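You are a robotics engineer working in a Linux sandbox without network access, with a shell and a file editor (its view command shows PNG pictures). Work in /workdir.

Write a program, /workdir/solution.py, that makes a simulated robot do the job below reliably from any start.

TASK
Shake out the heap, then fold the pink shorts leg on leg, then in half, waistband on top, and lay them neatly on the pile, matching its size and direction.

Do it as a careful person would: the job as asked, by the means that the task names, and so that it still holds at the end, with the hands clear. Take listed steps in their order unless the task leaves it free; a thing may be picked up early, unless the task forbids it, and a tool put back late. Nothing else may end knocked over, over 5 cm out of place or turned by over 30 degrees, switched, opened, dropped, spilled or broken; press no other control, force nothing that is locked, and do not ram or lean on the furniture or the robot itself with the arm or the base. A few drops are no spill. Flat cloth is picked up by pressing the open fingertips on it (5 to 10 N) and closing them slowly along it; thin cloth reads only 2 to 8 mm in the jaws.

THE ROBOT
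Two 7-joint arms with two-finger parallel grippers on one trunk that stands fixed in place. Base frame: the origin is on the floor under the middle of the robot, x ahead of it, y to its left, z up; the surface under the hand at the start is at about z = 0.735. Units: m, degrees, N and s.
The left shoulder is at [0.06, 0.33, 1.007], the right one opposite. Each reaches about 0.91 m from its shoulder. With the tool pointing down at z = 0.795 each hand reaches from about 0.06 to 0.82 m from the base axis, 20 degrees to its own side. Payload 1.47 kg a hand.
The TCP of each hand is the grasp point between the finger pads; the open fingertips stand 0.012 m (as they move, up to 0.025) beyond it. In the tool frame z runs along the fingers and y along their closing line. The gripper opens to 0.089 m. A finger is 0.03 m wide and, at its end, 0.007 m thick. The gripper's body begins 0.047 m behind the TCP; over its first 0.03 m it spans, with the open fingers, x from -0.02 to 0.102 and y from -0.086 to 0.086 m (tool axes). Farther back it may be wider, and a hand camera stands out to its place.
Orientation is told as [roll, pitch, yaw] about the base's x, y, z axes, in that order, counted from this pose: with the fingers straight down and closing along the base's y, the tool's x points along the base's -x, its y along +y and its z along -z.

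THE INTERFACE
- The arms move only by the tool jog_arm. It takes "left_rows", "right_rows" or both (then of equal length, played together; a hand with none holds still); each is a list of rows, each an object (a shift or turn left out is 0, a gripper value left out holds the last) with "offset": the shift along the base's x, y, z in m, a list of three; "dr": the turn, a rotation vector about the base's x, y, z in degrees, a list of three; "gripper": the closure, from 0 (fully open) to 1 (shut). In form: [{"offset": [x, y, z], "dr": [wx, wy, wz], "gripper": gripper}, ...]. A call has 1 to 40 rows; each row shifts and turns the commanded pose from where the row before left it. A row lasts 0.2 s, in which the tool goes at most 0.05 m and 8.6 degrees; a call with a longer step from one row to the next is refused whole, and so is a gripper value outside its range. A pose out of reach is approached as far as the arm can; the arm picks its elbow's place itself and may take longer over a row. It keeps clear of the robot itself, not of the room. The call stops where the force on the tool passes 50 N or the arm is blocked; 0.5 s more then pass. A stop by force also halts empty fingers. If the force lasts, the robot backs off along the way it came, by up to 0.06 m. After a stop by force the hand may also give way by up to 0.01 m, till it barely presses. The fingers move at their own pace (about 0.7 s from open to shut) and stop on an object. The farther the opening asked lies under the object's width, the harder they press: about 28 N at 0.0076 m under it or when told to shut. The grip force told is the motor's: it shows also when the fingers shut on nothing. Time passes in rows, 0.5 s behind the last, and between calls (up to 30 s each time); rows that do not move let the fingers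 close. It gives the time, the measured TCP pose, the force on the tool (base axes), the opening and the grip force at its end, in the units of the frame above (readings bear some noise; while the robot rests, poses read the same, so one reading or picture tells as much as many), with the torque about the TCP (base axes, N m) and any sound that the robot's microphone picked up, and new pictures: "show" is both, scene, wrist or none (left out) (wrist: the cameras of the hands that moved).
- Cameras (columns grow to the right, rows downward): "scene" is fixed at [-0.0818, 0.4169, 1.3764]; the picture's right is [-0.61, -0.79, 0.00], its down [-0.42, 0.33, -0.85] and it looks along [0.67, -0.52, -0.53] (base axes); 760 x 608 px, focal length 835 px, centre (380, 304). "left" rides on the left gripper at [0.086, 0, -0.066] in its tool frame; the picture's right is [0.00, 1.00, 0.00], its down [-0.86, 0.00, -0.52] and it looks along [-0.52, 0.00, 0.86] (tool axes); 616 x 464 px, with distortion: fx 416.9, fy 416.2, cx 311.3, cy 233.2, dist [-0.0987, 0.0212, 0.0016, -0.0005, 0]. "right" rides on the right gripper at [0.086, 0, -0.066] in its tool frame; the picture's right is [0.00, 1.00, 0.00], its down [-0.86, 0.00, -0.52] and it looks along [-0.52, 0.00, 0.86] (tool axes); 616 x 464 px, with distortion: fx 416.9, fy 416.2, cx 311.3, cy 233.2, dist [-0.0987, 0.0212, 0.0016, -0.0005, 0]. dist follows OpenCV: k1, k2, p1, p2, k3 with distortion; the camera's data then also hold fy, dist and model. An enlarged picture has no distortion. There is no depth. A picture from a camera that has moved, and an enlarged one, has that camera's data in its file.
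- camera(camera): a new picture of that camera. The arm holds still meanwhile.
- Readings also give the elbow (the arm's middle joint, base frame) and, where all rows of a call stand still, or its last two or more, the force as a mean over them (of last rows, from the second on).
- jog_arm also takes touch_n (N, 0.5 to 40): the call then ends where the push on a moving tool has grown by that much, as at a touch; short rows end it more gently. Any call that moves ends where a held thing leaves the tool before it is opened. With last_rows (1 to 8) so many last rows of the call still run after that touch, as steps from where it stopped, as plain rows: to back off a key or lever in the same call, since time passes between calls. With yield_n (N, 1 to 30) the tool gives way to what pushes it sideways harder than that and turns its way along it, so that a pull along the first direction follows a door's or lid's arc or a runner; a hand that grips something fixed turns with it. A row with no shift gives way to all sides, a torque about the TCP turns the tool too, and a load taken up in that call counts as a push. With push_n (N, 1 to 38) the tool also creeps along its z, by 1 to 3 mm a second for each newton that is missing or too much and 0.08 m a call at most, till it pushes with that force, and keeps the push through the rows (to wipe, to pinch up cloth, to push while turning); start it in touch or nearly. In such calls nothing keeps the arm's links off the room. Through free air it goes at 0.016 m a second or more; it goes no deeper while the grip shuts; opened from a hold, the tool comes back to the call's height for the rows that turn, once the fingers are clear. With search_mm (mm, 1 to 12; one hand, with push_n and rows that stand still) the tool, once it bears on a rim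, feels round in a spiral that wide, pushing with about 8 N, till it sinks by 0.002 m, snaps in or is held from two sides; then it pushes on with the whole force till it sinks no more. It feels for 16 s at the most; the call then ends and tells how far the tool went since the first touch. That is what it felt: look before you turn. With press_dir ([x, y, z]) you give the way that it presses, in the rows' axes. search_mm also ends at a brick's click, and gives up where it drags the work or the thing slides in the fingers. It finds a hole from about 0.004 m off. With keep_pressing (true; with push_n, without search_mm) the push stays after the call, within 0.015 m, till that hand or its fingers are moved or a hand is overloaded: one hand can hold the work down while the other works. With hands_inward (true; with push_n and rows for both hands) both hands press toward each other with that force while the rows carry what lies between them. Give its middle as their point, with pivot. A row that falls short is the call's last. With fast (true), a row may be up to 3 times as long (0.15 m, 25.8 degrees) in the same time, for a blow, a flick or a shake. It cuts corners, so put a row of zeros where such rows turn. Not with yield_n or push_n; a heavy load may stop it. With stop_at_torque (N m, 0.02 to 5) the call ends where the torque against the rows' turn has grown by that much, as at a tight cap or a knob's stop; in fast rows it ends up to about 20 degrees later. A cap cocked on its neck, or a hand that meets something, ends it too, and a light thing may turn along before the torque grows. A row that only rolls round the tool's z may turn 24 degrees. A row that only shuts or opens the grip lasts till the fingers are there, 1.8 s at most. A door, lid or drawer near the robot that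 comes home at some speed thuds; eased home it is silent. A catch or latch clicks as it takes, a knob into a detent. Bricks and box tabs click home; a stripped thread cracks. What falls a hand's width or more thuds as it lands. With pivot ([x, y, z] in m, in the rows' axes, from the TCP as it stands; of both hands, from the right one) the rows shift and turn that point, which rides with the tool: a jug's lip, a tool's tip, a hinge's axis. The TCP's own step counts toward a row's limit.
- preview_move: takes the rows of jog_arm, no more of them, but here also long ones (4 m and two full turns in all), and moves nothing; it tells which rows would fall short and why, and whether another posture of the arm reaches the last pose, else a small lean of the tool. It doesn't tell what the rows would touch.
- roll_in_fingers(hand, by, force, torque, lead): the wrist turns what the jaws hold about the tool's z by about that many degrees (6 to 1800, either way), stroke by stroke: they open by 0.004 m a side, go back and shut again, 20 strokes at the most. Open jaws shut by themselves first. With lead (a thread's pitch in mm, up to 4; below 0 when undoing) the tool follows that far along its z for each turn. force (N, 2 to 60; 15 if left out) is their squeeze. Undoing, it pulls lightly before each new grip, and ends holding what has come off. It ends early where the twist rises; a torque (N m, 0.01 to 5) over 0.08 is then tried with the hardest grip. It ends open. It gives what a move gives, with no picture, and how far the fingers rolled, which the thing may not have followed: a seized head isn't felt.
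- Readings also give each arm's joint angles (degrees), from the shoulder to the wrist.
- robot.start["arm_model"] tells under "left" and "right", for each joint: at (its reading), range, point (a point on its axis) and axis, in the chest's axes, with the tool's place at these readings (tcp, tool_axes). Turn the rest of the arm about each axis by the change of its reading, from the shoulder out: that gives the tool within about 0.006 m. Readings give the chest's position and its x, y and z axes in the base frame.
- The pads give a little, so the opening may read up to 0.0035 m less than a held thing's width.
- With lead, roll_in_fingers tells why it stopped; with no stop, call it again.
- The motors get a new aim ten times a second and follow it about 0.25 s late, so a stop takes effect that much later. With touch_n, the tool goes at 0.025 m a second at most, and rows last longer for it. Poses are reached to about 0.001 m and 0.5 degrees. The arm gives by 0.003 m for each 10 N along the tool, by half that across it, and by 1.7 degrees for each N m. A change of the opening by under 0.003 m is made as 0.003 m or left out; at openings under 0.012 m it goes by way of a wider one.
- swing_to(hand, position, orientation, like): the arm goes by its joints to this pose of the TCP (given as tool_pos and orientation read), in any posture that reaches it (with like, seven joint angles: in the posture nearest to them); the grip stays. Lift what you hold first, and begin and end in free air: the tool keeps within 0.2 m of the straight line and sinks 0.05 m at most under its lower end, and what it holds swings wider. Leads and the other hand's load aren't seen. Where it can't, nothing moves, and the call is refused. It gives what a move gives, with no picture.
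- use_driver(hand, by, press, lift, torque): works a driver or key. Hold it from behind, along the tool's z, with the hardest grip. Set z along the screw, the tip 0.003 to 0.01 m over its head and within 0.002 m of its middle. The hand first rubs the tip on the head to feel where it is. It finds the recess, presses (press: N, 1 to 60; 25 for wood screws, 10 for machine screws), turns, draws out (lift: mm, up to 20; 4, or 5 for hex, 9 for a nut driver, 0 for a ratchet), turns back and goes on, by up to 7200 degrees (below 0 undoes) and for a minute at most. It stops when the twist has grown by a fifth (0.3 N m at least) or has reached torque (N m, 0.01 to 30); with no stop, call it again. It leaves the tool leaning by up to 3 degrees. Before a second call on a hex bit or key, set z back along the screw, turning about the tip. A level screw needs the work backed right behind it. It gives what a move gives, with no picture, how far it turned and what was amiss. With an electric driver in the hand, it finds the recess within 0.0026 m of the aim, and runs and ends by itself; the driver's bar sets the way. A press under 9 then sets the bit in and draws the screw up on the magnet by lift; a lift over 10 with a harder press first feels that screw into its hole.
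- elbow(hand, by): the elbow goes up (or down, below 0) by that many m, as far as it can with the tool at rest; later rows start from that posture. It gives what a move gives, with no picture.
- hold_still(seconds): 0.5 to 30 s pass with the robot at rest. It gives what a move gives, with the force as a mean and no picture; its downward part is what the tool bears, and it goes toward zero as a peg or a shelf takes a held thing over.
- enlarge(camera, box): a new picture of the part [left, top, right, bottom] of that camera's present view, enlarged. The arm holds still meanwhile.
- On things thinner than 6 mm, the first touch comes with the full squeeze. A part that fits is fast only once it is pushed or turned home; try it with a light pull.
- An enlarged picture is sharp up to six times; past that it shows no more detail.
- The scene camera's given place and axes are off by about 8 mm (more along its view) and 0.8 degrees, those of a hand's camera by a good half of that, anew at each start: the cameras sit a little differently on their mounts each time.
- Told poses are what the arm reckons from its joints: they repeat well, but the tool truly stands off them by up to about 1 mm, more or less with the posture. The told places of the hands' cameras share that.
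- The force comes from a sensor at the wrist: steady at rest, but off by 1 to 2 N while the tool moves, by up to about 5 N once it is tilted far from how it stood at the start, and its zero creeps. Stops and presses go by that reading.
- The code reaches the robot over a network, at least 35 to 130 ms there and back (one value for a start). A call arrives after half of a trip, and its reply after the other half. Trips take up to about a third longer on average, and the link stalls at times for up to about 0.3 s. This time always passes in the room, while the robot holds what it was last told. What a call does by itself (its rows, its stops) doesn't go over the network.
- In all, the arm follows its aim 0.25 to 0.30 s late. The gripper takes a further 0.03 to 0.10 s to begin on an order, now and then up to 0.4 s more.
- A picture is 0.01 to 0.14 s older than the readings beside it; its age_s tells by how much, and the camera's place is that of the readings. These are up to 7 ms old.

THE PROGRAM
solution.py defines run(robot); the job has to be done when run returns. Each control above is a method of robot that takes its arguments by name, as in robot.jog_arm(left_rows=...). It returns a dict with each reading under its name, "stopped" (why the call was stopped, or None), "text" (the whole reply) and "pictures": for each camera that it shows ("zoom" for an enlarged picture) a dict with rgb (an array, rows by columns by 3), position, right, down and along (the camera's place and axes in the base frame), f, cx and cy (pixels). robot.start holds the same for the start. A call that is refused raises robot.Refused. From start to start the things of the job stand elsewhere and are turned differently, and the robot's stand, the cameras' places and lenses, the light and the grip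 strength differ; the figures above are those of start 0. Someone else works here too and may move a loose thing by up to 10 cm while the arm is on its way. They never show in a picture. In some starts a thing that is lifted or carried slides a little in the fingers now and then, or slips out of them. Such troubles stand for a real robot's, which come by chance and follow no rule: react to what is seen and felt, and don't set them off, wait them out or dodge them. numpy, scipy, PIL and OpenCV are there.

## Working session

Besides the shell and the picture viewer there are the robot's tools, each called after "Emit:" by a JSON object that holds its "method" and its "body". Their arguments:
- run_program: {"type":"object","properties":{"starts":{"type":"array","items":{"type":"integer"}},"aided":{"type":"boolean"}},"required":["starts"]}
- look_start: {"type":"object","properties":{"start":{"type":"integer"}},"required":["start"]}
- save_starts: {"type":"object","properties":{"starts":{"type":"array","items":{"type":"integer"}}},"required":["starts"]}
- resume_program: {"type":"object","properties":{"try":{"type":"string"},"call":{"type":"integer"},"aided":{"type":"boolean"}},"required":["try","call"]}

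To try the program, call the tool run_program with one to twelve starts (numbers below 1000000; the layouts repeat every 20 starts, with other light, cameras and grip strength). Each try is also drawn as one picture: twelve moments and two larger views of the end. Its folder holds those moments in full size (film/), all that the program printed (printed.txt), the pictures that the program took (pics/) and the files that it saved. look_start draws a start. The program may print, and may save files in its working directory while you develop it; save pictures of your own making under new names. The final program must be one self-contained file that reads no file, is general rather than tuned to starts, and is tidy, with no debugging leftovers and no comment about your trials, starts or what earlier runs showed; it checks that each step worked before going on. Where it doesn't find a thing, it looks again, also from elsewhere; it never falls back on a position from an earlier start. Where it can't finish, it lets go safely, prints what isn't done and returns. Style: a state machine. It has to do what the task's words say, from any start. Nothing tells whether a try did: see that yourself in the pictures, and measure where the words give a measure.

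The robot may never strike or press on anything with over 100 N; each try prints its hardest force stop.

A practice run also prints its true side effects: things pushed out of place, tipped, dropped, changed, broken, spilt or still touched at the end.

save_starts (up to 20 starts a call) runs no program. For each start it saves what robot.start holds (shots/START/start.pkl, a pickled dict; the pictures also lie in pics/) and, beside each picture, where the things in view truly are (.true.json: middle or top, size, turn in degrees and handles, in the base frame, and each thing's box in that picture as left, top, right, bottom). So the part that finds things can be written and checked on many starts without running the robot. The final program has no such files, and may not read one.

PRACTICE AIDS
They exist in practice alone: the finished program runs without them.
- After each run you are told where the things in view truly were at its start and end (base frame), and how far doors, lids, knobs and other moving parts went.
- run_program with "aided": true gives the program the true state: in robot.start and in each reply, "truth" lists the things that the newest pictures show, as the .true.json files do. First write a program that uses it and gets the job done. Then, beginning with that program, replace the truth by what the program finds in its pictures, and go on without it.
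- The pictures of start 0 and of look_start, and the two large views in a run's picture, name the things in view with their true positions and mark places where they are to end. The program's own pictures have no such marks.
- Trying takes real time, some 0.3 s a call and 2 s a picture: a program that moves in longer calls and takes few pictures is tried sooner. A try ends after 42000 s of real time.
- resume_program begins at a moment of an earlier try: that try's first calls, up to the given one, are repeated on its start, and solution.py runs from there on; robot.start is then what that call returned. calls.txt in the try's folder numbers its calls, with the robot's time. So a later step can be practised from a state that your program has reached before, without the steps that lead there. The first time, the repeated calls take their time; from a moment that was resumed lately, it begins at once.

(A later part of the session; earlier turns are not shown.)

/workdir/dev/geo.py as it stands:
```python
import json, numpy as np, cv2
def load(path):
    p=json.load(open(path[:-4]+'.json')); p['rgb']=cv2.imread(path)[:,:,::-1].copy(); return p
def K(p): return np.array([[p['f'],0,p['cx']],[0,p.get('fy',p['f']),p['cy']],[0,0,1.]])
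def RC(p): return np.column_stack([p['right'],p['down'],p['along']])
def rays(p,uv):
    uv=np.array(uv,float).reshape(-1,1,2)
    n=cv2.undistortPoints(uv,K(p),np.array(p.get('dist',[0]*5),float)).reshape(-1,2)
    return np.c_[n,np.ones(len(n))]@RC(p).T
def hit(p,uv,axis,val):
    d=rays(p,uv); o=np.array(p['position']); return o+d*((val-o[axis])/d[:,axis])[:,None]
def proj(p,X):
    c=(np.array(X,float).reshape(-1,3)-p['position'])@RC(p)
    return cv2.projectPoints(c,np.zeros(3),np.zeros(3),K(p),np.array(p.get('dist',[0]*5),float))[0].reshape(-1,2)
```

View /tmp/a.jpg

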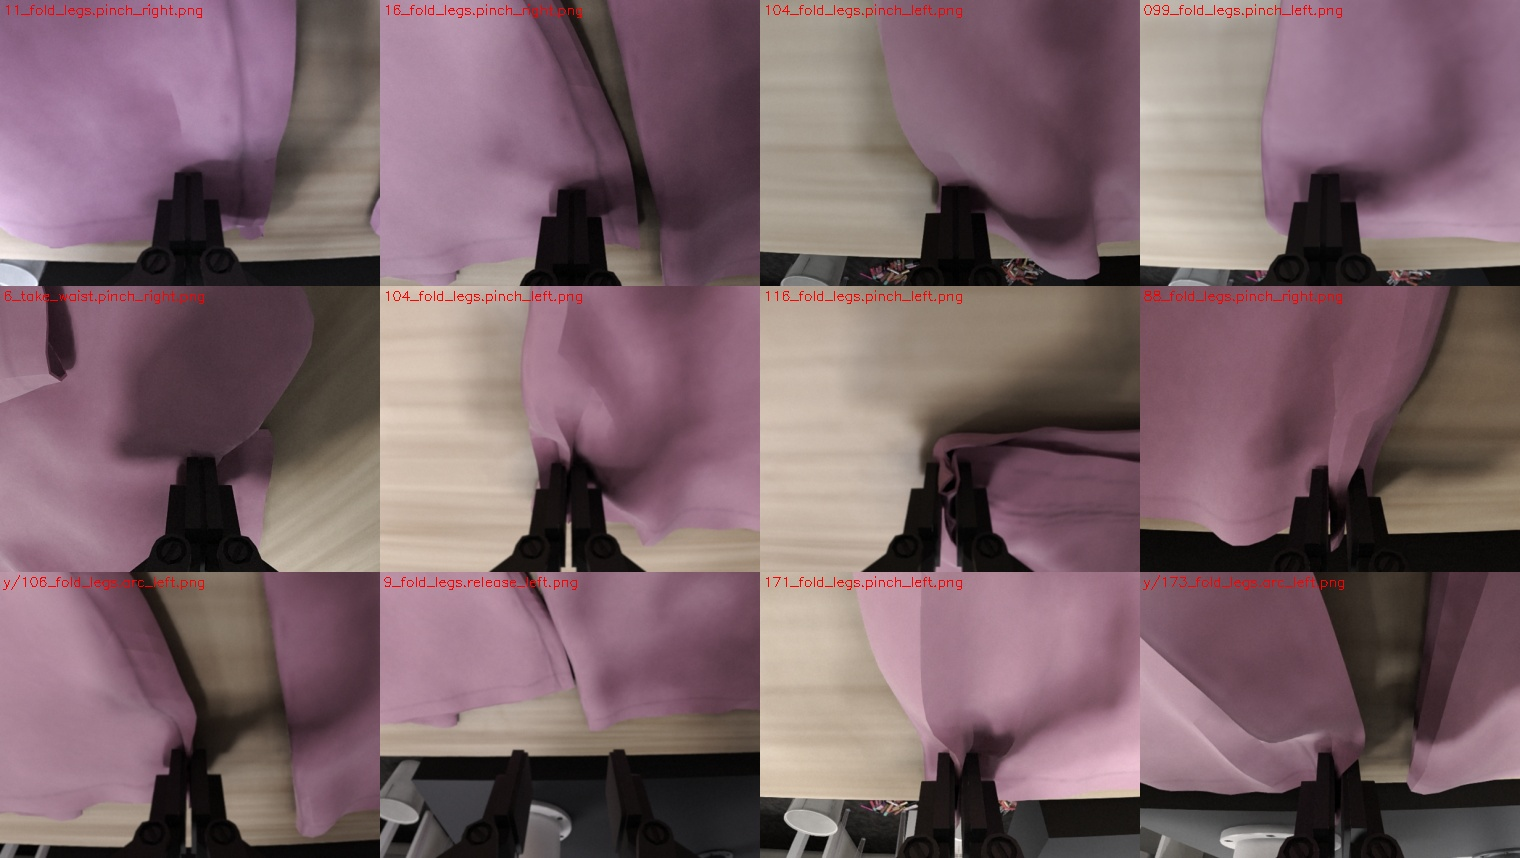

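```bash
cd /workdir && cat dev/arms.py
```

```text
import cv2
import numpy as np
from scipy.spatial.transform import Rotation

LEFT, RIGHT = "left", "right"
BOTH = (LEFT, RIGHT)
TABLE = 0.735
SHOULDER = {LEFT: np.array([0.06, 0.33, 1.007]), RIGHT: np.array([0.06, -0.33, 1.007])}
REST_YAW = {LEFT: 180.0, RIGHT: -180.0}
FULL_OPENING = 0.089
TOOL_DOWN = np.diag([-1.0, 1.0, -1.0])
CAMERA_PLACE = np.array([0.086, 0.0, -0.066])
CAMERA_AXES = np.array([[0, -0.8563, -0.5165], [1, 0, 0], [0, -0.5165, 0.8563]])
WRIST_SPAN = (0.21, 0.625)


def vec(*values):
    return np.array(values, float)


def unit(v):
    return np.asarray(v, float) / (np.linalg.norm(v) + 1e-12)


def dist(a, b):
    return float(np.linalg.norm(np.subtract(a, b)))


def left_of(v):
    return vec(-v[1], v[0])


def heading(v):
    return float(np.degrees(np.arctan2(v[1], v[0])))


def wrap(angle, period=360.0):
    return (angle + period / 2) % period - period / 2


# A pose is [x, y, z, yaw, tilt toward +x, tilt toward +y], in metres and degrees.

def tilt_rotation(tilt):
    return Rotation.from_rotvec([tilt[1], -tilt[0], 0], degrees=True)


def axes_of(pose):
    turn = tilt_rotation(pose[4:]) * Rotation.from_euler("z", pose[3], degrees=True)
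    return turn.as_matrix() @ TOOL_DOWN


def pose_of(place, axes, near_yaw):
    tilt = np.degrees(np.arccos(np.clip(-axes[2, 2], -1, 1))) * unit(axes[:2, 2])
    level = tilt_rotation(tilt).as_matrix().T @ axes @ TOOL_DOWN
    return vec(*place, near_yaw + wrap(heading(level[:, 0]) - near_yaw), *tilt)


def shifted(pose, x=0.0, y=0.0, z=0.0):
    return pose + vec(x, y, z, 0, 0, 0)


def wrist_span(hand, pose):
    """Distance from the shoulder to the wrist joint that a pose calls for."""
    along = tilt_rotation(pose[4:]).apply([0, 0, -1.0])
    arm = pose[:3] - 0.247 * along - SHOULDER[hand]
    return float(np.hypot(arm @ along, dist(arm, (arm @ along) * along) - 0.076))


def reach(hand, x, y, z, yaw=None, tilt=(0.0, 0.0), lean=None):
    """The pose at a place, leaning as little as will keep the wrist within its span."""
    lean = unit(vec(x, y) - SHOULDER[hand][:2]) if lean is None else lean
    yaw = REST_YAW[hand] if yaw is None else yaw
    best, least = None, np.inf
    for angle in sorted(range(-75, 76, 2), key=abs):
        pose = vec(x, y, z, yaw, *(tilt + lean * (angle - np.sign(angle))))
        span = wrist_span(hand, pose)
        excess = max(span - WRIST_SPAN[1], WRIST_SPAN[0] - span)
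        if excess <= 0:
            return pose
        if excess < least:
            best, least = pose, excess
    return best


def camera_pose(hand, place, along=(0, 0, -1.0)):
    """The pose that puts a hand's camera at a place, with +x up in its picture."""
    along = unit(along)
    down = unit(vec(-1, 0, 0) + along * along[0])
    axes = np.column_stack([np.cross(down, along), down, along]) @ CAMERA_AXES.T
    return pose_of(place - axes @ CAMERA_PLACE, axes, REST_YAW[hand])


def finger_length(opening):
    """How far the fingertips stand beyond the TCP."""
    swing = (opening - 0.018) / 0.11
    return 0.055 * np.sqrt(1 - swing ** 2) - 0.030


def tips_at(pose, opening, height):
    """The pose raised or lowered so that its lowest fingertip corner is at a height."""
    up = axes_of(pose)[2]
    drop = 0.015 * abs(up[0]) + (opening / 2 + 0.007) * abs(up[1]) - finger_length(opening) * up[2]
    return vec(pose[0], pose[1], height + drop, *pose[3:])


def closure(opening):
    return float(1 - opening / FULL_OPENING)


class Setback(Exception):
    """A step didn't work, and the state of the cloth has to be found anew."""


class Arms:
    """Pose bookkeeping and the moves that everything else is made of."""

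    def __init__(self, robot):
        self.robot = robot
        self.readings = dict(robot.start)
        self.yaw = {LEFT: self.readings["left_joint angles"][6] + 160,
                    RIGHT: -self.readings["right_joint angles"][6] - 160}

    def pose(self, hand):
        turn = Rotation.from_euler("xyz", self.readings[hand + "_orientation"], degrees=True)
        return pose_of(self.readings[hand + "_tool_pos"], turn.as_matrix() @ TOOL_DOWN, self.yaw[hand])

    def opening(self, hand):
        return self.readings[hand + "_grip_width"]

    def holds(self, hand):
        return 0.0008 < self.opening(hand) < 0.025

    def jog(self, rows, **options):
        reply = self.robot.jog_arm(**{hand + "_rows": rows[hand] for hand in rows}, **options)
        self.readings.update(reply)
        for hand in rows:
            self.yaw[hand] = self.pose(hand)[3]
        stop = reply.get("stopped") or ""
        if stop and "as much as was asked" not in stop:
            raise Setback(stop)
        if "out of reach" in reply["text"]:
            raise Setback("a pose was out of reach")
        return reply

    def play(self, tracks, opening=None, **options):
        """Go through lists of poses, one pose a row."""
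        rows = {hand: [] for hand in tracks}
        for hand, track in tracks.items():
            for here, there in zip([self.pose(hand)] + list(track), track):
                turn = Rotation.from_matrix(axes_of(there) @ axes_of(here).T).as_rotvec(degrees=True)
                row = {"offset": (there - here)[:3].round(5).tolist(), "dr": turn.round(3).tolist()}
                if opening is not None:
                    row["gripper"] = closure(opening)
                if dist(there[:3], here[:3]) > 0.0499 or np.linalg.norm(turn) > 8.55:
                    options["fast"] = True
                rows[hand].append(row)
        count = len(next(iter(rows.values())))
        for first in range(0, count, 40):
            part = {hand: rows[hand][first:first + 40] for hand in rows}
            if "fall short" in self.robot.preview_move(**{hand + "_rows": part[hand] for hand in part})["text"]:
                raise Setback("a pose would be out of reach")
            reply = self.jog(part, **options)
            for hand, track in tracks.items():
                self.yaw[hand] = track[min(first + 40, count) - 1][3]
            if reply.get("stopped"):
                break
        return reply

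    def move(self, ways, step=0.048, **options):
        """Go through waypoints in step with each other; step is the length of a row on each leg."""
        ways = {hand: [self.pose(hand)] + list(way) for hand, way in ways.items()}
        tracks = {hand: [] for hand in ways}
        legs = len(next(iter(ways.values()))) - 1
        for leg, length in enumerate(np.broadcast_to(step, legs)):
            turn = 8.2 if length < 0.05 else min(22.0, 220 * length)
            changes = {hand: way[leg + 1] - way[leg] for hand, way in ways.items()}
            count = int(np.ceil(max(max(np.linalg.norm(c[:3]) / length, np.linalg.norm(c[3:]) / turn, 0.1)
                                    for c in changes.values())))
            for hand, change in changes.items():
                tracks[hand] += [ways[hand][leg] + change * (k + 1) / count for k in range(count)]
        return self.play(tracks, **options)

    def set_opening(self, hands, opening):
        return self.jog({hand: [{"gripper": closure(opening)}] for hand in hands})

    def picture(self, hand, box=None):
        if box is None:
            return self.robot.camera(camera=hand)["pictures"][hand]
        return self.robot.enlarge(camera=hand, box=[int(v) for v in box])["pictures"]["zoom"]


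def camera_matrix(picture):
    return np.array([[picture["f"], 0, picture["cx"]], [0, picture.get("fy", picture["f"]), picture["cy"]], [0, 0, 1]])


def camera_axes(picture):
    return np.column_stack([picture["right"], picture["down"], picture["along"]])


def to_table(picture, pixels, height):
    """Where the rays through some pixels meet a level plane."""
    lens = np.array(picture.get("dist", [0] * 5), float)
    flat = cv2.undistortPoints(np.array(pixels, float).reshape(-1, 1, 2), camera_matrix(picture), lens)[:, 0]
    rays = np.c_[flat, np.ones(len(flat))] @ camera_axes(picture).T
    eye = np.array(picture["position"])
    return eye[:2] + rays[:, :2] * ((height - eye[2]) / rays[:, 2:])


def to_pixels(picture, points, height):
    """Where points of a level plane show in a picture."""
    points = np.reshape(points, (-1, 2))
    seen = (np.c_[points, np.full(len(points), height)] - picture["position"]) @ camera_axes(picture)
    x, y = np.clip(seen[:, :2] / np.maximum(seen[:, 2:], 1e-3), -1.5, 1.5).T
    k1, k2, p1, p2, _ = picture.get("dist", [0] * 5)
    r = x * x + y * y
    bend = 1 + k1 * r + k2 * r * r
    bent = np.c_[x * bend + 2 * p1 * x * y + p2 * (r + 2 * x * x), y * bend + 2 * p2 * x * y + p1 * (r + 2 * y * y)]
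    matrix = camera_matrix(picture)
    return bent * matrix.diagonal()[:2] + matrix[:2, 2]


def is_pink(rgb):
    red, green, blue = cv2.split(cv2.GaussianBlur(rgb, (0, 0), 0.8).astype(np.float32) + 4)
    tint = np.log(blue / green) + 0.6 * np.log(red / green)
    return ((tint > 0.15) & (red > 0.97 * blue) & (red > 1.1 * green) & (red > 40)).astype(np.uint8)


def largest_patch(mask):
    count, labels, stats, _ = cv2.connectedComponentsWithStats(cv2.morphologyEx(mask, cv2.MORPH_OPEN, np.ones((3, 3))))
    if count < 2:
        return np.zeros_like(mask)
    return (labels == 1 + np.argmax(stats[1:, cv2.CC_STAT_AREA])).astype(np.uint8)
```

```bash
cd /workdir && cat dev/e6.py && cat dev/spy.py
```

```text
PARK = {LEFT: vec(0.42, 0.45, 1.05, 180, 0, 0), RIGHT: vec(0.42, -0.14, 1.05, -180, 0, 0)}
CLOTH = TABLE + 0.005


class Job:
    def __init__(self, robot):
        self.arms = Arms(robot); self.spy = robot; self.k = robot.number
        self.kind = 'long'; self.lays = 0

    def corners(self): return np.array(self.spy.truth['own_corners'])

    def run(self):
        state = self.begin; fails = 0
        while state and self.arms.readings['t'] < 270:
            print(state.__name__)
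            try:
                state = state()
            except Setback as e:
                print('SETBACK', e); fails += 1
                if fails > 4 or state.__name__ in ('fold_legs', 'fold_half'): self.let_go(); self.survey(); return
                self.let_go(); state = self.inspect if state.__name__ in ('take_waist', 'take_apex') else self.pick

    def let_go(self):
        a = self.arms; a.set_opening(BOTH, 0.06)
        for h in BOTH:
            p = a.pose(h); a.move({h: [reach(h, p[0] - 0.02, p[1], max(p[2], 0.88), p[3]), PARK[h]]}, [0.04, 0.1])

    def survey(self, hand=LEFT, tiles=0.0007):
        a = self.arms
        pose = camera_pose(LEFT, [0.355, 0.33, 1.485]) if hand == LEFT else camera_pose(RIGHT, [0.36, 0.06, 1.25], [0, 0.15, -1])
        p = a.move({hand: [pose]}, 0.12, opening=FULL_OPENING, show='wrist')['pictures'][hand]
        m = largest_patch(is_pink(p['rgb']))
        if not m.any(): raise Setback('no cloth')
        v, u = np.nonzero(m)
        if tiles:
            bw = 616 * tiles * p['f'] / (p['position'][2] - TABLE); bh = bw * 0.75
            def spans(a, b, size, lim):
                a, b = max(a - 12, 0), min(b + 12, lim); k = int(np.ceil((b - a - 16) / (size - 16)))
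                return np.clip(np.linspace(a, b - size, k) if k > 1 else [(a + b - size) / 2], 0, lim - size)
            for x in spans(u.min(), u.max(), bw, 616):
                for y in spans(v.min(), v.max(), bh, 464):
                    if m[int(y):int(y + bh), int(x):int(x + bw)].any(): a.picture(hand, [x, y, x + bw, y + bh])
        self.X = to_table(p, np.c_[u, v], CLOTH)
        return self.X

    def tip(self, way):
        X = self.X; e = X[np.argmax(X @ way)]
        return e, unit(X[np.linalg.norm(X - e, axis=1) < 0.06].mean(0) - e)

    def pinch(self, jobs, opening=0.05, gap=0.008, anchor=True):
        """jobs: hand -> (edge point, inward, preferred yaw)"""
        a = self.arms; ways = {}; rows = {}
        for h, (edge, inward, near) in jobs.items():
            c = edge + inward * (opening / 2 - gap); yaw = near + wrap(heading(inward) - 90 - near, 180)
            p = reach(h, *(c + inward * 0.01), TABLE + 0.03, yaw, (-14 * (h == RIGHT and c[0] < 0.3 and c[1] > 0.18 and abs(inward[1]) > 0.9), 0), lean=left_of(inward)); p[:2] = c
            p[:2] -= axes_of(p)[:2, 2] * 0.025
            low = tips_at(p, opening, TABLE + 0.014)
            ways[h] = [reach(h, *low[:2], 0.87, yaw, low[4:]), low]
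            rows[h] = [{'gripper': float(v), 'offset': [*(inward * (opening / 2 - 0.003) / 6 * anchor), 0]} for v in np.linspace(closure(opening), 1, 7)[1:]] + [{'gripper': 1.0}]
        a.move(ways, [0.1, 0.04], opening=opening)
        a.jog(rows, push_n=7, press_dir=[0, 0, -1], show='wrist')
        if not all(a.holds(h) for h in jobs): raise Setback('empty pinch')

    def release(self, outward, floor=TABLE + 0.005, length=0.06, opening=0.04):
        a = self.arms; ways = {}
        a.set_opening(outward, opening)
        for h, d in outward.items():
            p = a.pose(h); start = tips_at(p, opening, floor)
            end = tips_at(reach(h, *(p[:2] + d * length), p[2], p[3], p[4:]), opening, floor)
            ways[h] = [start, end, reach(h, *end[:2], 0.87, end[3], end[4:])]
        a.move(ways, [0.02, 0.025, 0.045], show='wrist')

    def begin(self):
        a = self.arms
        a.move({LEFT: [vec(0.42, 0.33, 1.05, 90, 0, 0), PARK[LEFT]], RIGHT: [vec(0.42, -0.15, 1.05, -90, 0, 0), camera_pose(RIGHT, [0.46, -0.25, 1.25])]}, 0.1, show='wrist')
        t = self.spy.piles; ang = np.radians(t['yaw'] + 90); self.pile = np.array(t['centre'][:2]); self.along = vec(np.cos(ang), np.sin(ang))
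        self.edge = max((self.pile + left_of(self.along) * 0.1585 + self.along * s * 0.139)[1] for s in (1, -1))
        a.move({RIGHT: [PARK[RIGHT]]}, 0.1)
        self.round = 0
        return self.pick

    def hang_and_trail(self):
        a = self.arms; p = a.pose(LEFT); y = max(self.edge + 0.06, 0.03); yaw = 180
        a.move({LEFT: [shifted(p, z=0.06), reach(LEFT, 0.4, 0.25, 1.15, yaw), reach(LEFT, 0.37, y + 0.1, 1.48, yaw)]}, [0.04, 0.1, 0.1])
        if not a.holds(LEFT): raise Setback('dropped')
        top = reach(LEFT, 0.37, y, 1.485, yaw)
        a.play({LEFT: [shifted(top, z=z) for z in (-0.02, -0.13, -0.01, -0.13, -0.01, -0.13, 0, 0)]})
        a.move({LEFT: [reach(LEFT, 0.37, y + s, 1.485 - s * 0.96, yaw) for s in (0.15, 0.35, 0.7)] + [reach(LEFT, 0.37, y + 0.77, 0.785, yaw)]}, [0.06, 0.075, 0.075, 0.045])
        if not a.holds(LEFT): raise Setback('dropped')

    def pick(self):
        self.survey(tiles=0); e, d = self.tip(unit([1, 0.4]))
        self.pinch({LEFT: (e, d, 180)}, 0.07, 0.0, False)
        self.hang_and_trail(); self.release({LEFT: vec(0, 1)}, TABLE + 0.025, 0.03, 0.06)
        return self.pick_tip

    def pick_tip(self):
        self.survey(tiles=0); e, d = self.tip(vec(0, -1))
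        self.pinch({LEFT: (e, d, 180)}, 0.06)
        self.hang_and_trail()
        return self.take_other

    def take_other(self):
        self.survey(RIGHT); e, d = self.tip(vec(0, -1))
        self.pinch({RIGHT: (e, d, -180)}, 0.06)
        self.kind = 'long'
        return self.spread

    def spread(self):
        a = self.arms; l, r = a.pose(LEFT), a.pose(RIGHT); self.lays += 1
        width = dist(l[:2], r[:2]) - 0.015; turn = wrap(90 - heading(l[:2] - r[:2]))
        yaw = {LEFT: np.clip(l[3] + turn, 50, 300), RIGHT: np.clip(r[3] + turn, -300, -50)}
        def both(x, middle, z, tilt=0.0):
            return {h: reach(h, x, middle + s * width / 2, z, yaw[h], (tilt, 0)) for h, s in ((LEFT, 1), (RIGHT, -1))}
        def carry(way, step, **kw): return a.move({h: [w[h] for w in way] for h in BOTH}, step, **kw)
        def middle(): return max(0.29, self.edge + 0.31) if self.kind == 'waist' else max(0.05, self.edge + (0.07 if width > 0.55 else 0.13)) + width / 2
        high = both(0.34, middle(), 1.27); more = min(0.74 - width, 0.15 if self.kind == 'waist' else 0.2)
        high[LEFT][4:] = reach(LEFT, *shifted(high[LEFT], y=more)[:3])[4:]
        carry([{h: reach(h, *p[:2], p[2] + 0.06, p[3], p[4:]) for h, p in ((LEFT, l), (RIGHT, r))}, both(0.42, middle(), 1.03), high], [0.04, 0.09, 0.09])
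        if not all(a.holds(h) for h in BOTH): raise Setback('dropped')
        a.move({LEFT: [shifted(a.pose(LEFT), y=more)]}, 0.005, touch_n=2.5)
        width = a.pose(LEFT)[1] - a.pose(RIGHT)[1] - 0.003; y = middle(); print('width', self.kind, round(width, 3))
        top = both(0.32, y, 1.29); low = both(0.39, y, 1.24)
        carry([top, low, top, low, top, low, top], [0.06] + [0.12] * 6, show='scene')
        if not all(a.holds(h) for h in BOTH): raise Setback('dropped')
        end = 0.67; z0 = 1.25 if width < 0.55 else 1.22
        last = {h: tips_at(p, 0.004, TABLE + 0.01) for h, p in both(end, y, 0.775, 15).items()}
        carry([both(0.18, y, z0), both(0.30, y, z0 - 0.10), both(0.48, y, z0 - 0.27, 8), both(end - 0.03, y, 0.815, 15), last], [0.06, 0.045, 0.048, 0.048, 0.03])
        if not all(a.holds(h) for h in BOTH): raise Setback('dropped')
        if self.kind == 'waist':
            self.release({h: vec(1, 0) for h in BOTH}, length=0.055)
            a.move({RIGHT: [PARK[RIGHT]]}, 0.1)
        else:
            self.release({LEFT: unit([0.3, 1])}, length=0.05)
        return self.inspect

    def exposed(self, i):
        c = self.corners()[i, :2]; X = self.X; cell = 0.755 / 417
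        share = np.sum(np.linalg.norm(X - c, axis=1) < 0.045) * cell ** 2 / (np.pi * 0.045 ** 2)
        return share < 0.72

    def inspect(self):
        a = self.arms; self.survey(); c = self.corners(); t = self.spy.truth
        band = dist(c[2, :2], c[3, :2]); print('open', t['lies_open'], 'band', round(band, 3), self.exposed(2), self.exposed(3))
        if not a.holds(RIGHT) and t['lies_open'] > 0.85 and band > 0.31 and dist(c[0, :2], c[1, :2]) > 0.48 and c[:2, 0].max() < 0.3 and c[2:, 0].min() > 0.62:
            return self.fold_legs
        if band > 0.2 and self.exposed(2) and self.exposed(3) and min(dist(p[:2], SHOULDER[RIGHT][:2]) for p in c[2:]) < 0.82:
            if a.holds(RIGHT):
                self.release({RIGHT: unit([0.6, -1])}, length=0.04); a.move({RIGHT: [PARK[RIGHT]]}, 0.1); self.survey()
            return self.take_waist
        return self.take_apex if a.holds(RIGHT) else self.pick

    def take_apex(self):
        e, d = self.tip(vec(-1, 0.15)); r = self.arms.pose(RIGHT)
        self.pinch({LEFT: (e, d, 180 - wrap(90 - heading(e - r[:2])) / 2)}, 0.06)
        self.kind = 'long'
        return self.spread

    def take_waist(self):
        c = self.corners()[:, :2]; X = self.X; neck = np.array(self.spy.truth['neck'][:2])
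        r = 2 + int(dist(c[3], SHOULDER[RIGHT][:2]) < dist(c[2], SHOULDER[RIGHT][:2])); turn = wrap(90 - heading(c[5 - r] - c[r])); jobs = {}
        for h, i in ((LEFT, 5 - r), (RIGHT, r)):
            e = unit(neck - c[i]); n = left_of(e); near = X[np.linalg.norm(X - c[i], axis=1) < 0.06]
            n = n * np.sign(n @ (near.mean(0) - c[i]))
            p = c[i] + e * 0.018; line = near[abs((near - p) @ e) < 0.012]
            if len(line): p = p + n * max(((line - p) @ n).min(), -0.02)
            if h == RIGHT and dist(p, SHOULDER[h][:2]) > 0.7: n = unit(n + 0.5 * e); p = p - e * 0.008
            jobs[h] = (p, n, REST_YAW[h] - turn / 2 + (-20 if h == LEFT else 20))
        self.pinch(jobs)
        self.kind = 'waist'
        return self.spread

    def flat_corners(self):
        c = self.corners()[:, :2]
        if not hasattr(self, 'order'): self.order = [0, 1, 2, 3] if c[0, 1] < c[1, 1] else [1, 0, 3, 2]
        return c[self.order]

    def arc(self, ends, height, rows=10):
        a = self.arms; tracks = {}
        for h, e in ends.items():
            p = a.pose(h); tracks[h] = []
            for t in np.linspace(0, np.pi, rows + 1)[1:-1]:
                q = shifted(p + (e - p) * (1 - np.cos(t)) / 2, z=height * np.sin(t)); tracks[h].append(reach(h, *q[:4], q[4:]))
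            tracks[h] += [shifted(e, z=0.012), e]
        a.play(tracks, show='wrist')

    def put(self, hand, xy, floor):
        p = self.arms.pose(hand)
        return tips_at(reach(hand, *xy, 0.77, p[3], lean=vec(1, 0)), 0.004, floor)

    def fold_legs(self):
        a = self.arms; hr, hl, wl, wr = self.flat_corners(); Y = vec(0, 1); k = self.k
        if k % 3 == 1:
            spots = {LEFT: hl + vec(0.03, -0.025), RIGHT: hr + vec(0.03, 0.025)}
            a.move({h: [reach(h, *s, 0.86), tips_at(reach(h, *s, 0.77), 0, TABLE + 0.01)] for h, s in spots.items()}, [0.12, 0.04], opening=0)
            a.jog({h: [{}] * 6 + [{'offset': [0, s * 0.007, 0]}] * 4 for h, s in ((LEFT, 1), (RIGHT, -1))}, push_n=4, show='wrist')
            a.move({h: [shifted(a.pose(h), z=0.09), PARK[h]] for h in BOTH}, [0.045, 0.12]); self.survey(tiles=0.001)
        if k % 3 == 2:
            self.pinch({LEFT: (hl + vec(0.022, 0.004), -Y, 180), RIGHT: (hr + vec(0.022, -0.004), Y, -180)}, 0.045)
            a.move({h: [shifted(a.pose(h), y=s * 0.008, z=0.01), shifted(a.pose(h), y=s * 0.025, z=0.004)] for h, s in ((LEFT, 1), (RIGHT, -1))}, 0.012)
            self.release({LEFT: Y, RIGHT: -Y}); a.move({RIGHT: [PARK[RIGHT]]}, 0.12); self.survey(tiles=0.001)
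        hr, hl, wl, wr = self.flat_corners(); mid = (hr + hl) / 2
        self.pinch({LEFT: (hl + vec(0.02, 0.004), -Y, 180)}, 0.045)
        self.arc({LEFT: self.put(LEFT, mid + vec(0.03, 0.002), TABLE + 0.006)}, 0.11)
        self.release({LEFT: -Y}, length=0.055); self.survey(tiles=0.001)
        _, hl, wl, _ = self.flat_corners()
        waist = (wl + vec(-0.02, 0.01), -Y, 180); to_waist = wr + vec(-0.02, 0.023)
        if k % 2:
            self.pinch({LEFT: waist, RIGHT: (hl + vec(0.02, -0.004), Y, -180)}, 0.045)
            self.arc({LEFT: self.put(LEFT, to_waist, TABLE + 0.009), RIGHT: self.put(RIGHT, hr + vec(0.02, 0.03), TABLE + 0.009)}, 0.12, 12)
            self.release({h: -Y for h in BOTH}, TABLE + 0.008)
        else:
            self.pinch({LEFT: waist}, 0.045)
            self.arc({LEFT: self.put(LEFT, to_waist, TABLE + 0.009)}, 0.12, 12)
            self.release({LEFT: -Y}, TABLE + 0.008); self.survey(tiles=0.001)
            _, hl, wl, _ = self.flat_corners()
            self.pinch({RIGHT: (hl + vec(0.02, -0.004), Y, -180)}, 0.045)
            self.arc({RIGHT: self.put(RIGHT, hr + vec(0.02, 0.03), TABLE + 0.009)}, 0.09)
            self.release({RIGHT: -Y}, TABLE + 0.008)
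        a.move({RIGHT: [PARK[RIGHT]]}, 0.12); self.survey()
        return self.fold_half

    def fold_half(self):
        a = self.arms; X = self.X; hr, hl, wl, wr = self.flat_corners(); w = [0.06, 0.075][self.k // 2 % 2]
        x = (wr[0] + wl[0]) / 2 - 0.272; S = X[abs(X[:, 0] - x - 0.03) < 0.01]
        y0, y1 = S[:, 1].max(), S[:, 1].min(); off = {LEFT: 0.045, RIGHT: y0 - y1 - 0.02}
        self.pinch({h: (vec(x + w / 2, y0 - off[h]), vec(-1, 0), yaw) for h, yaw in ((LEFT, 270), (RIGHT, -90))}, w, 0, False)
        u = self.along; v = left_of(u); ang = heading(u)
        def both(p, z, u, tilt): return {h: reach(h, *(p - left_of(u) * off[h]), z, min(yaw + heading(u), 272), u * tilt) for h, yaw in ((LEFT, 270), (RIGHT, -90))}
        def carry(way, step, **kw): return a.move({h: [q[h] for q in way] for h in BOTH}, step, **kw)
        origin = self.pile + v * 0.148 - u * (0.136 - w / 2); ex = vec(1, 0); top = 0.767
        carry([both(vec(x, y0), 0.9, ex, 0), both(vec(x, y0), 1.08, ex, 10)], 0.04, show='both')
        far = origin + u * 0.28
        carry([both((vec(x, y0) + far) / 2, 1.09, u, 25), both(far, 1.07, u, 42)], 0.04, show='both')
        last = {h: tips_at(p, 0.008, top + 0.016) for h, p in both(origin, 0.81, u, 0).items()}
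        carry([both(origin + u * 0.2, 1.005, u, 35), both(origin + u * 0.03, 0.84, u, 5), last], [0.03, 0.035, 0.015], show='both')
        a.jog({h: [{'gripper': closure(0.04)}] for h in BOTH}, show='both')
        carry([{h: shifted(a.pose(h), *(-u * 0.04), 0.0) for h in BOTH}, {h: reach(h, *(a.pose(h)[:2] - u * 0.04), 0.92, a.pose(h)[3]) for h in BOTH}], [0.02, 0.04], show='both')
        a.move({LEFT: [PARK[LEFT], PARK[LEFT]], RIGHT: [vec(0.42, -0.3, 1.05, -120, 0, 0), camera_pose(RIGHT, [0.46, -0.25, 1.25])]}, 0.1, opening=FULL_OPENING, show='both')
        a.picture(RIGHT, [110, 50, 510, 350])


import json, os, sys, time


class Spy:
    """Development wrapper: logs calls, saves pictures with truth."""
    def __init__(s, robot):
        s.r = robot; s.start = robot.start; s.Refused = robot.Refused; s.n = 0; s.t0 = time.time(); s.truth = None; s.piles = None
        s.f = open('log.txt', 'a', buffering=1); os.makedirs('my', exist_ok=True); s.D = dict(robot.start)
        s.number = int(os.getcwd().split('start')[-1].split('_')[0]); s.note(robot.start)
    def log(s, *a): s.f.write(' '.join(str(v) for v in a) + '\n')
    def note(s, res):
        for th in res.get('truth') or []:
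            if 'pink' in th.get('name', ''):
                s.truth = th; s.log('    truth', th['own_corners'], th['neck'], th['lies_open'], th['top_z'], {k: v for k, v in th.items() if k not in ('name', 'centre', 'corners', 'top_z', 'own_corners', 'lies_open', 'neck', 'box')})
        p = [th for th in res.get('truth') or [] if 'folded' in th.get('name', '')]
        if p:
            p = max(p, key=lambda t: t['centre'][2])
            if p['centre'][2] > 0.75:
                if s.piles is None or s.piles['centre'] != p['centre']: s.log('    pile', p['centre'], p['yaw'])
                s.piles = p
    def __getattr__(s, name):
        def call(**kw):
            f = sys._getframe(1); names = []
            while f and len(names) < 2:
                n = f.f_code.co_name
                if n not in ('jog', 'play', 'move', 'picture', 'run', '<listcomp>', '<dictcomp>', '<genexpr>', '<lambda>'): names.append(n)
                if n == 'run': break
                f = f.f_back
            tag = '.'.join(names[::-1])
            res = getattr(s.r, name)(**kw); s.n += 1
            if name == 'preview_move': 
                if 'every row' not in res['text']: s.log('#%d PREVIEW %s' % (s.n, tag), res['text'][:300].replace('\n', '|'))
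                return res
            s.D.update(res); D = s.D
            s.log('#%d %s %s t=%.1f real=%.0f' % (s.n, tag, '' if name == 'jog_arm' else name, D['t'], time.time() - s.t0), 'STOP ' + str(res['stopped'])[:150] if res.get('stopped') else '')
            if name not in ('camera', 'enlarge'):
                for h in BOTH:
                    q = pose_of(D[h + '_tool_pos'], Rotation.from_euler('xyz', D[h + '_orientation'], degrees=True).as_matrix() @ TOOL_DOWN, REST_YAW[h])
                    s.log('   ', h[0], D[h + '_tool_pos'], q[3:].round().astype(int).tolist(), 'w', D[h + '_grip_width'], 'F', D[h + '_wrist_force'], 'q', [int(v) for v in D[h + '_joint angles']], 'e', np.round(D[h + '_elbow'], 2).tolist())
                for line in res['text'].split('\n'):
                    if ': [' not in line and not line.startswith(('t:', 'left_', 'right_', 'stop', 'truth', 'pictures')): s.log('    !', line[:250])
            s.note(res)
            for cam, p in (res.get('pictures') or {}).items():
                file = 'my/%03d_%s_%s' % (s.n, tag, cam)
                cv2.imwrite(file + '.png', p['rgb'][:, :, ::-1])
                d = {k: np.array(v).tolist() for k, v in p.items() if k != 'rgb'}; d['truth'] = s.truth; d['pile'] = s.piles
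                d['hands'] = {h: D[h + '_tool_pos'] + D[h + '_orientation'] + [D[h + '_grip_width']] for h in BOTH}
                json.dump(d, open(file + '.json', 'w'))
            return res
        return call


def run(robot):
    import traceback
    spy = Spy(robot)
    Job.run.__globals__['print'] = lambda *a: spy.log('>>', *a)
    try:
        Job(spy).run()
    except Exception:
        spy.log(traceback.format_exc())
```

```bash
cd /workdir && ls dev runs && cat dev/views.py dev/ortho.py dev/story.py
```

```text
dev:
arms.py
base.py
brief.py
e1.py
e2.py
e3.py
e4.py
e5.py
e6.py
geo.py
kin.py
mock.py
mock2.py
montage.py
ortho.py
pinches.py
spy.py
story.py
views.py

runs:
002_start7
003_start0
004_start0
004_start1
004_start2
004_start3
005_start0
005_start1
005_start10
005_start11
005_start12
005_start2
005_start3
005_start7
006_start0
006_start1
006_start10
006_start11
006_start12
006_start13
006_start14
006_start2
006_start3
006_start4
006_start5
006_start7
007_start7
009_start0
010_start0
010_start1
010_start10
010_start11
010_start12
010_start14
010_start15
010_start2
010_start3
010_start4
010_start5
010_start7
import sys,glob,json,re,os; sys.path.insert(0,'/workdir/dev')
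from ortho import *
def view(f,x1=0.8,x0=0.16,y1=0.72,y0=-0.08,res=0.002,tiles=True,marks=True,z=0.74):
    n=int(os.path.basename(f)[:3]); d=os.path.dirname(f); fs=[f]
    while tiles:
        n+=1; g=glob.glob(f'{d}/{n:03d}_*zoom.png')
        if not g: break
        fs.append(g[0])
    ps=[load(g) for g in fs]; b=ortho(ps,x1,x0,y1,y0,res=res/2,z=z); b=cv2.resize(b,None,fx=.5,fy=.5,interpolation=cv2.INTER_AREA)
    b=grid(b,x1,y1,res) if marks else b
    t=ps[0].get('truth')
    if t and marks:
        for c,n in zip(t['own_corners'],'hhww'):
            u=(int((y1-c[1])/res),int((x1-c[0])/res)); cv2.circle(b,u,2,(0,0,255),-1); cv2.putText(b,n,(u[0]+3,u[1]),0,0.45,(0,0,160),1)
    cv2.putText(b,d.split('/')[-2][4:]+' '+os.path.basename(f)[:16],(30,b.shape[0]-5),0,0.45,(0,110,0),1)
    return b
def sheet(ims,cols,out='/tmp/a.jpg'):
    while len(ims)%cols: ims.append(ims[0]*0)
    cv2.imwrite(out,np.vstack([np.hstack(ims[i:i+cols]) for i in range(0,len(ims),cols)])[:,:,::-1])
if __name__=='__main__':
    sheet([view(f) for f in sys.argv[2:]],int(sys.argv[1]))
import sys, glob, numpy as np, cv2
sys.path.insert(0,'/workdir/dev')
from geo import load, K, RC
def proj(p, X):
    c = (np.array(X, float).reshape(-1, 3) - p['position']) @ RC(p)
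    x, y = c[:, 0] / np.maximum(c[:, 2], 1e-3), c[:, 1] / np.maximum(c[:, 2], 1e-3)
    k1, k2, p1, p2, _ = p.get('dist', [0] * 5); r = x * x + y * y; k = 1 + k1 * r + k2 * r * r
    return np.c_[p['cx'] + p['f'] * (x * k + 2 * p1 * x * y + p2 * (r + 2 * x * x)), p['cy'] + p.get('fy', p['f']) * (y * k + 2 * p2 * x * y + p1 * (r + 2 * y * y))]
def ortho(pics, x1, x0, y1, y0, res=0.001, z=0.74):
    xs=np.arange(x1,x0,-res); ys=np.arange(y1,y0,-res)
    G=np.stack(np.meshgrid(xs,ys,indexing='ij'),-1); X=np.dstack([G,np.full(G.shape[:2],z)])
    out=np.zeros(G.shape[:2]+(3,),np.uint8)
    for p in pics:
        uv=proj(p,X).reshape(*G.shape).astype(np.float32); h,w=p['rgb'].shape[:2]
        ok=(uv[...,0]>1)&(uv[...,0]<w-2)&(uv[...,1]>1)&(uv[...,1]<h-2)
        out[ok]=cv2.remap(p['rgb'],uv[...,0],uv[...,1],cv2.INTER_CUBIC)[ok]
    return out
def grid(im,x1,y1,res,step=0.1):
    im=im.copy()
    for x in np.arange(np.floor(x1/step)*step,x1-im.shape[0]*res,-step):
        r=int(round((x1-x)/res)); im[max(r,0):r+1,::4]=(255,255,0); cv2.putText(im,'%.1f'%x,(0,r-2),0,0.4,(255,0,0),1)
    for y in np.arange(np.floor(y1/step)*step,y1-im.shape[1]*res,-step):
        c=int(round((y1-y)/res)); im[::4,max(c,0):c+1]=(255,255,0); cv2.putText(im,'%.1f'%y,(c+2,12),0,0.4,(255,0,0),1)
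    return im
import sys,re
for f in sys.argv[1:]:
    out=[]; t='0'
    for l in open(f+'/log.txt'):
        m=re.search(r' t=([\d.]+)',l)
        if l.startswith('#') and m: t=m[1]
        if l.startswith('>>'):
            s=l[3:].strip()
            out.append(s[:110]+('@'+t.split('.')[0] if ' ' not in s else ''))
        elif 'PREVIEW' in l: out.append('['+l.strip()[:190].replace('would fall short','')+']')
        elif l.startswith('Traceback') or 'Error' in l: out.append(l.strip())
    print('==',f.split('/')[-1],' | '.join(out))
```

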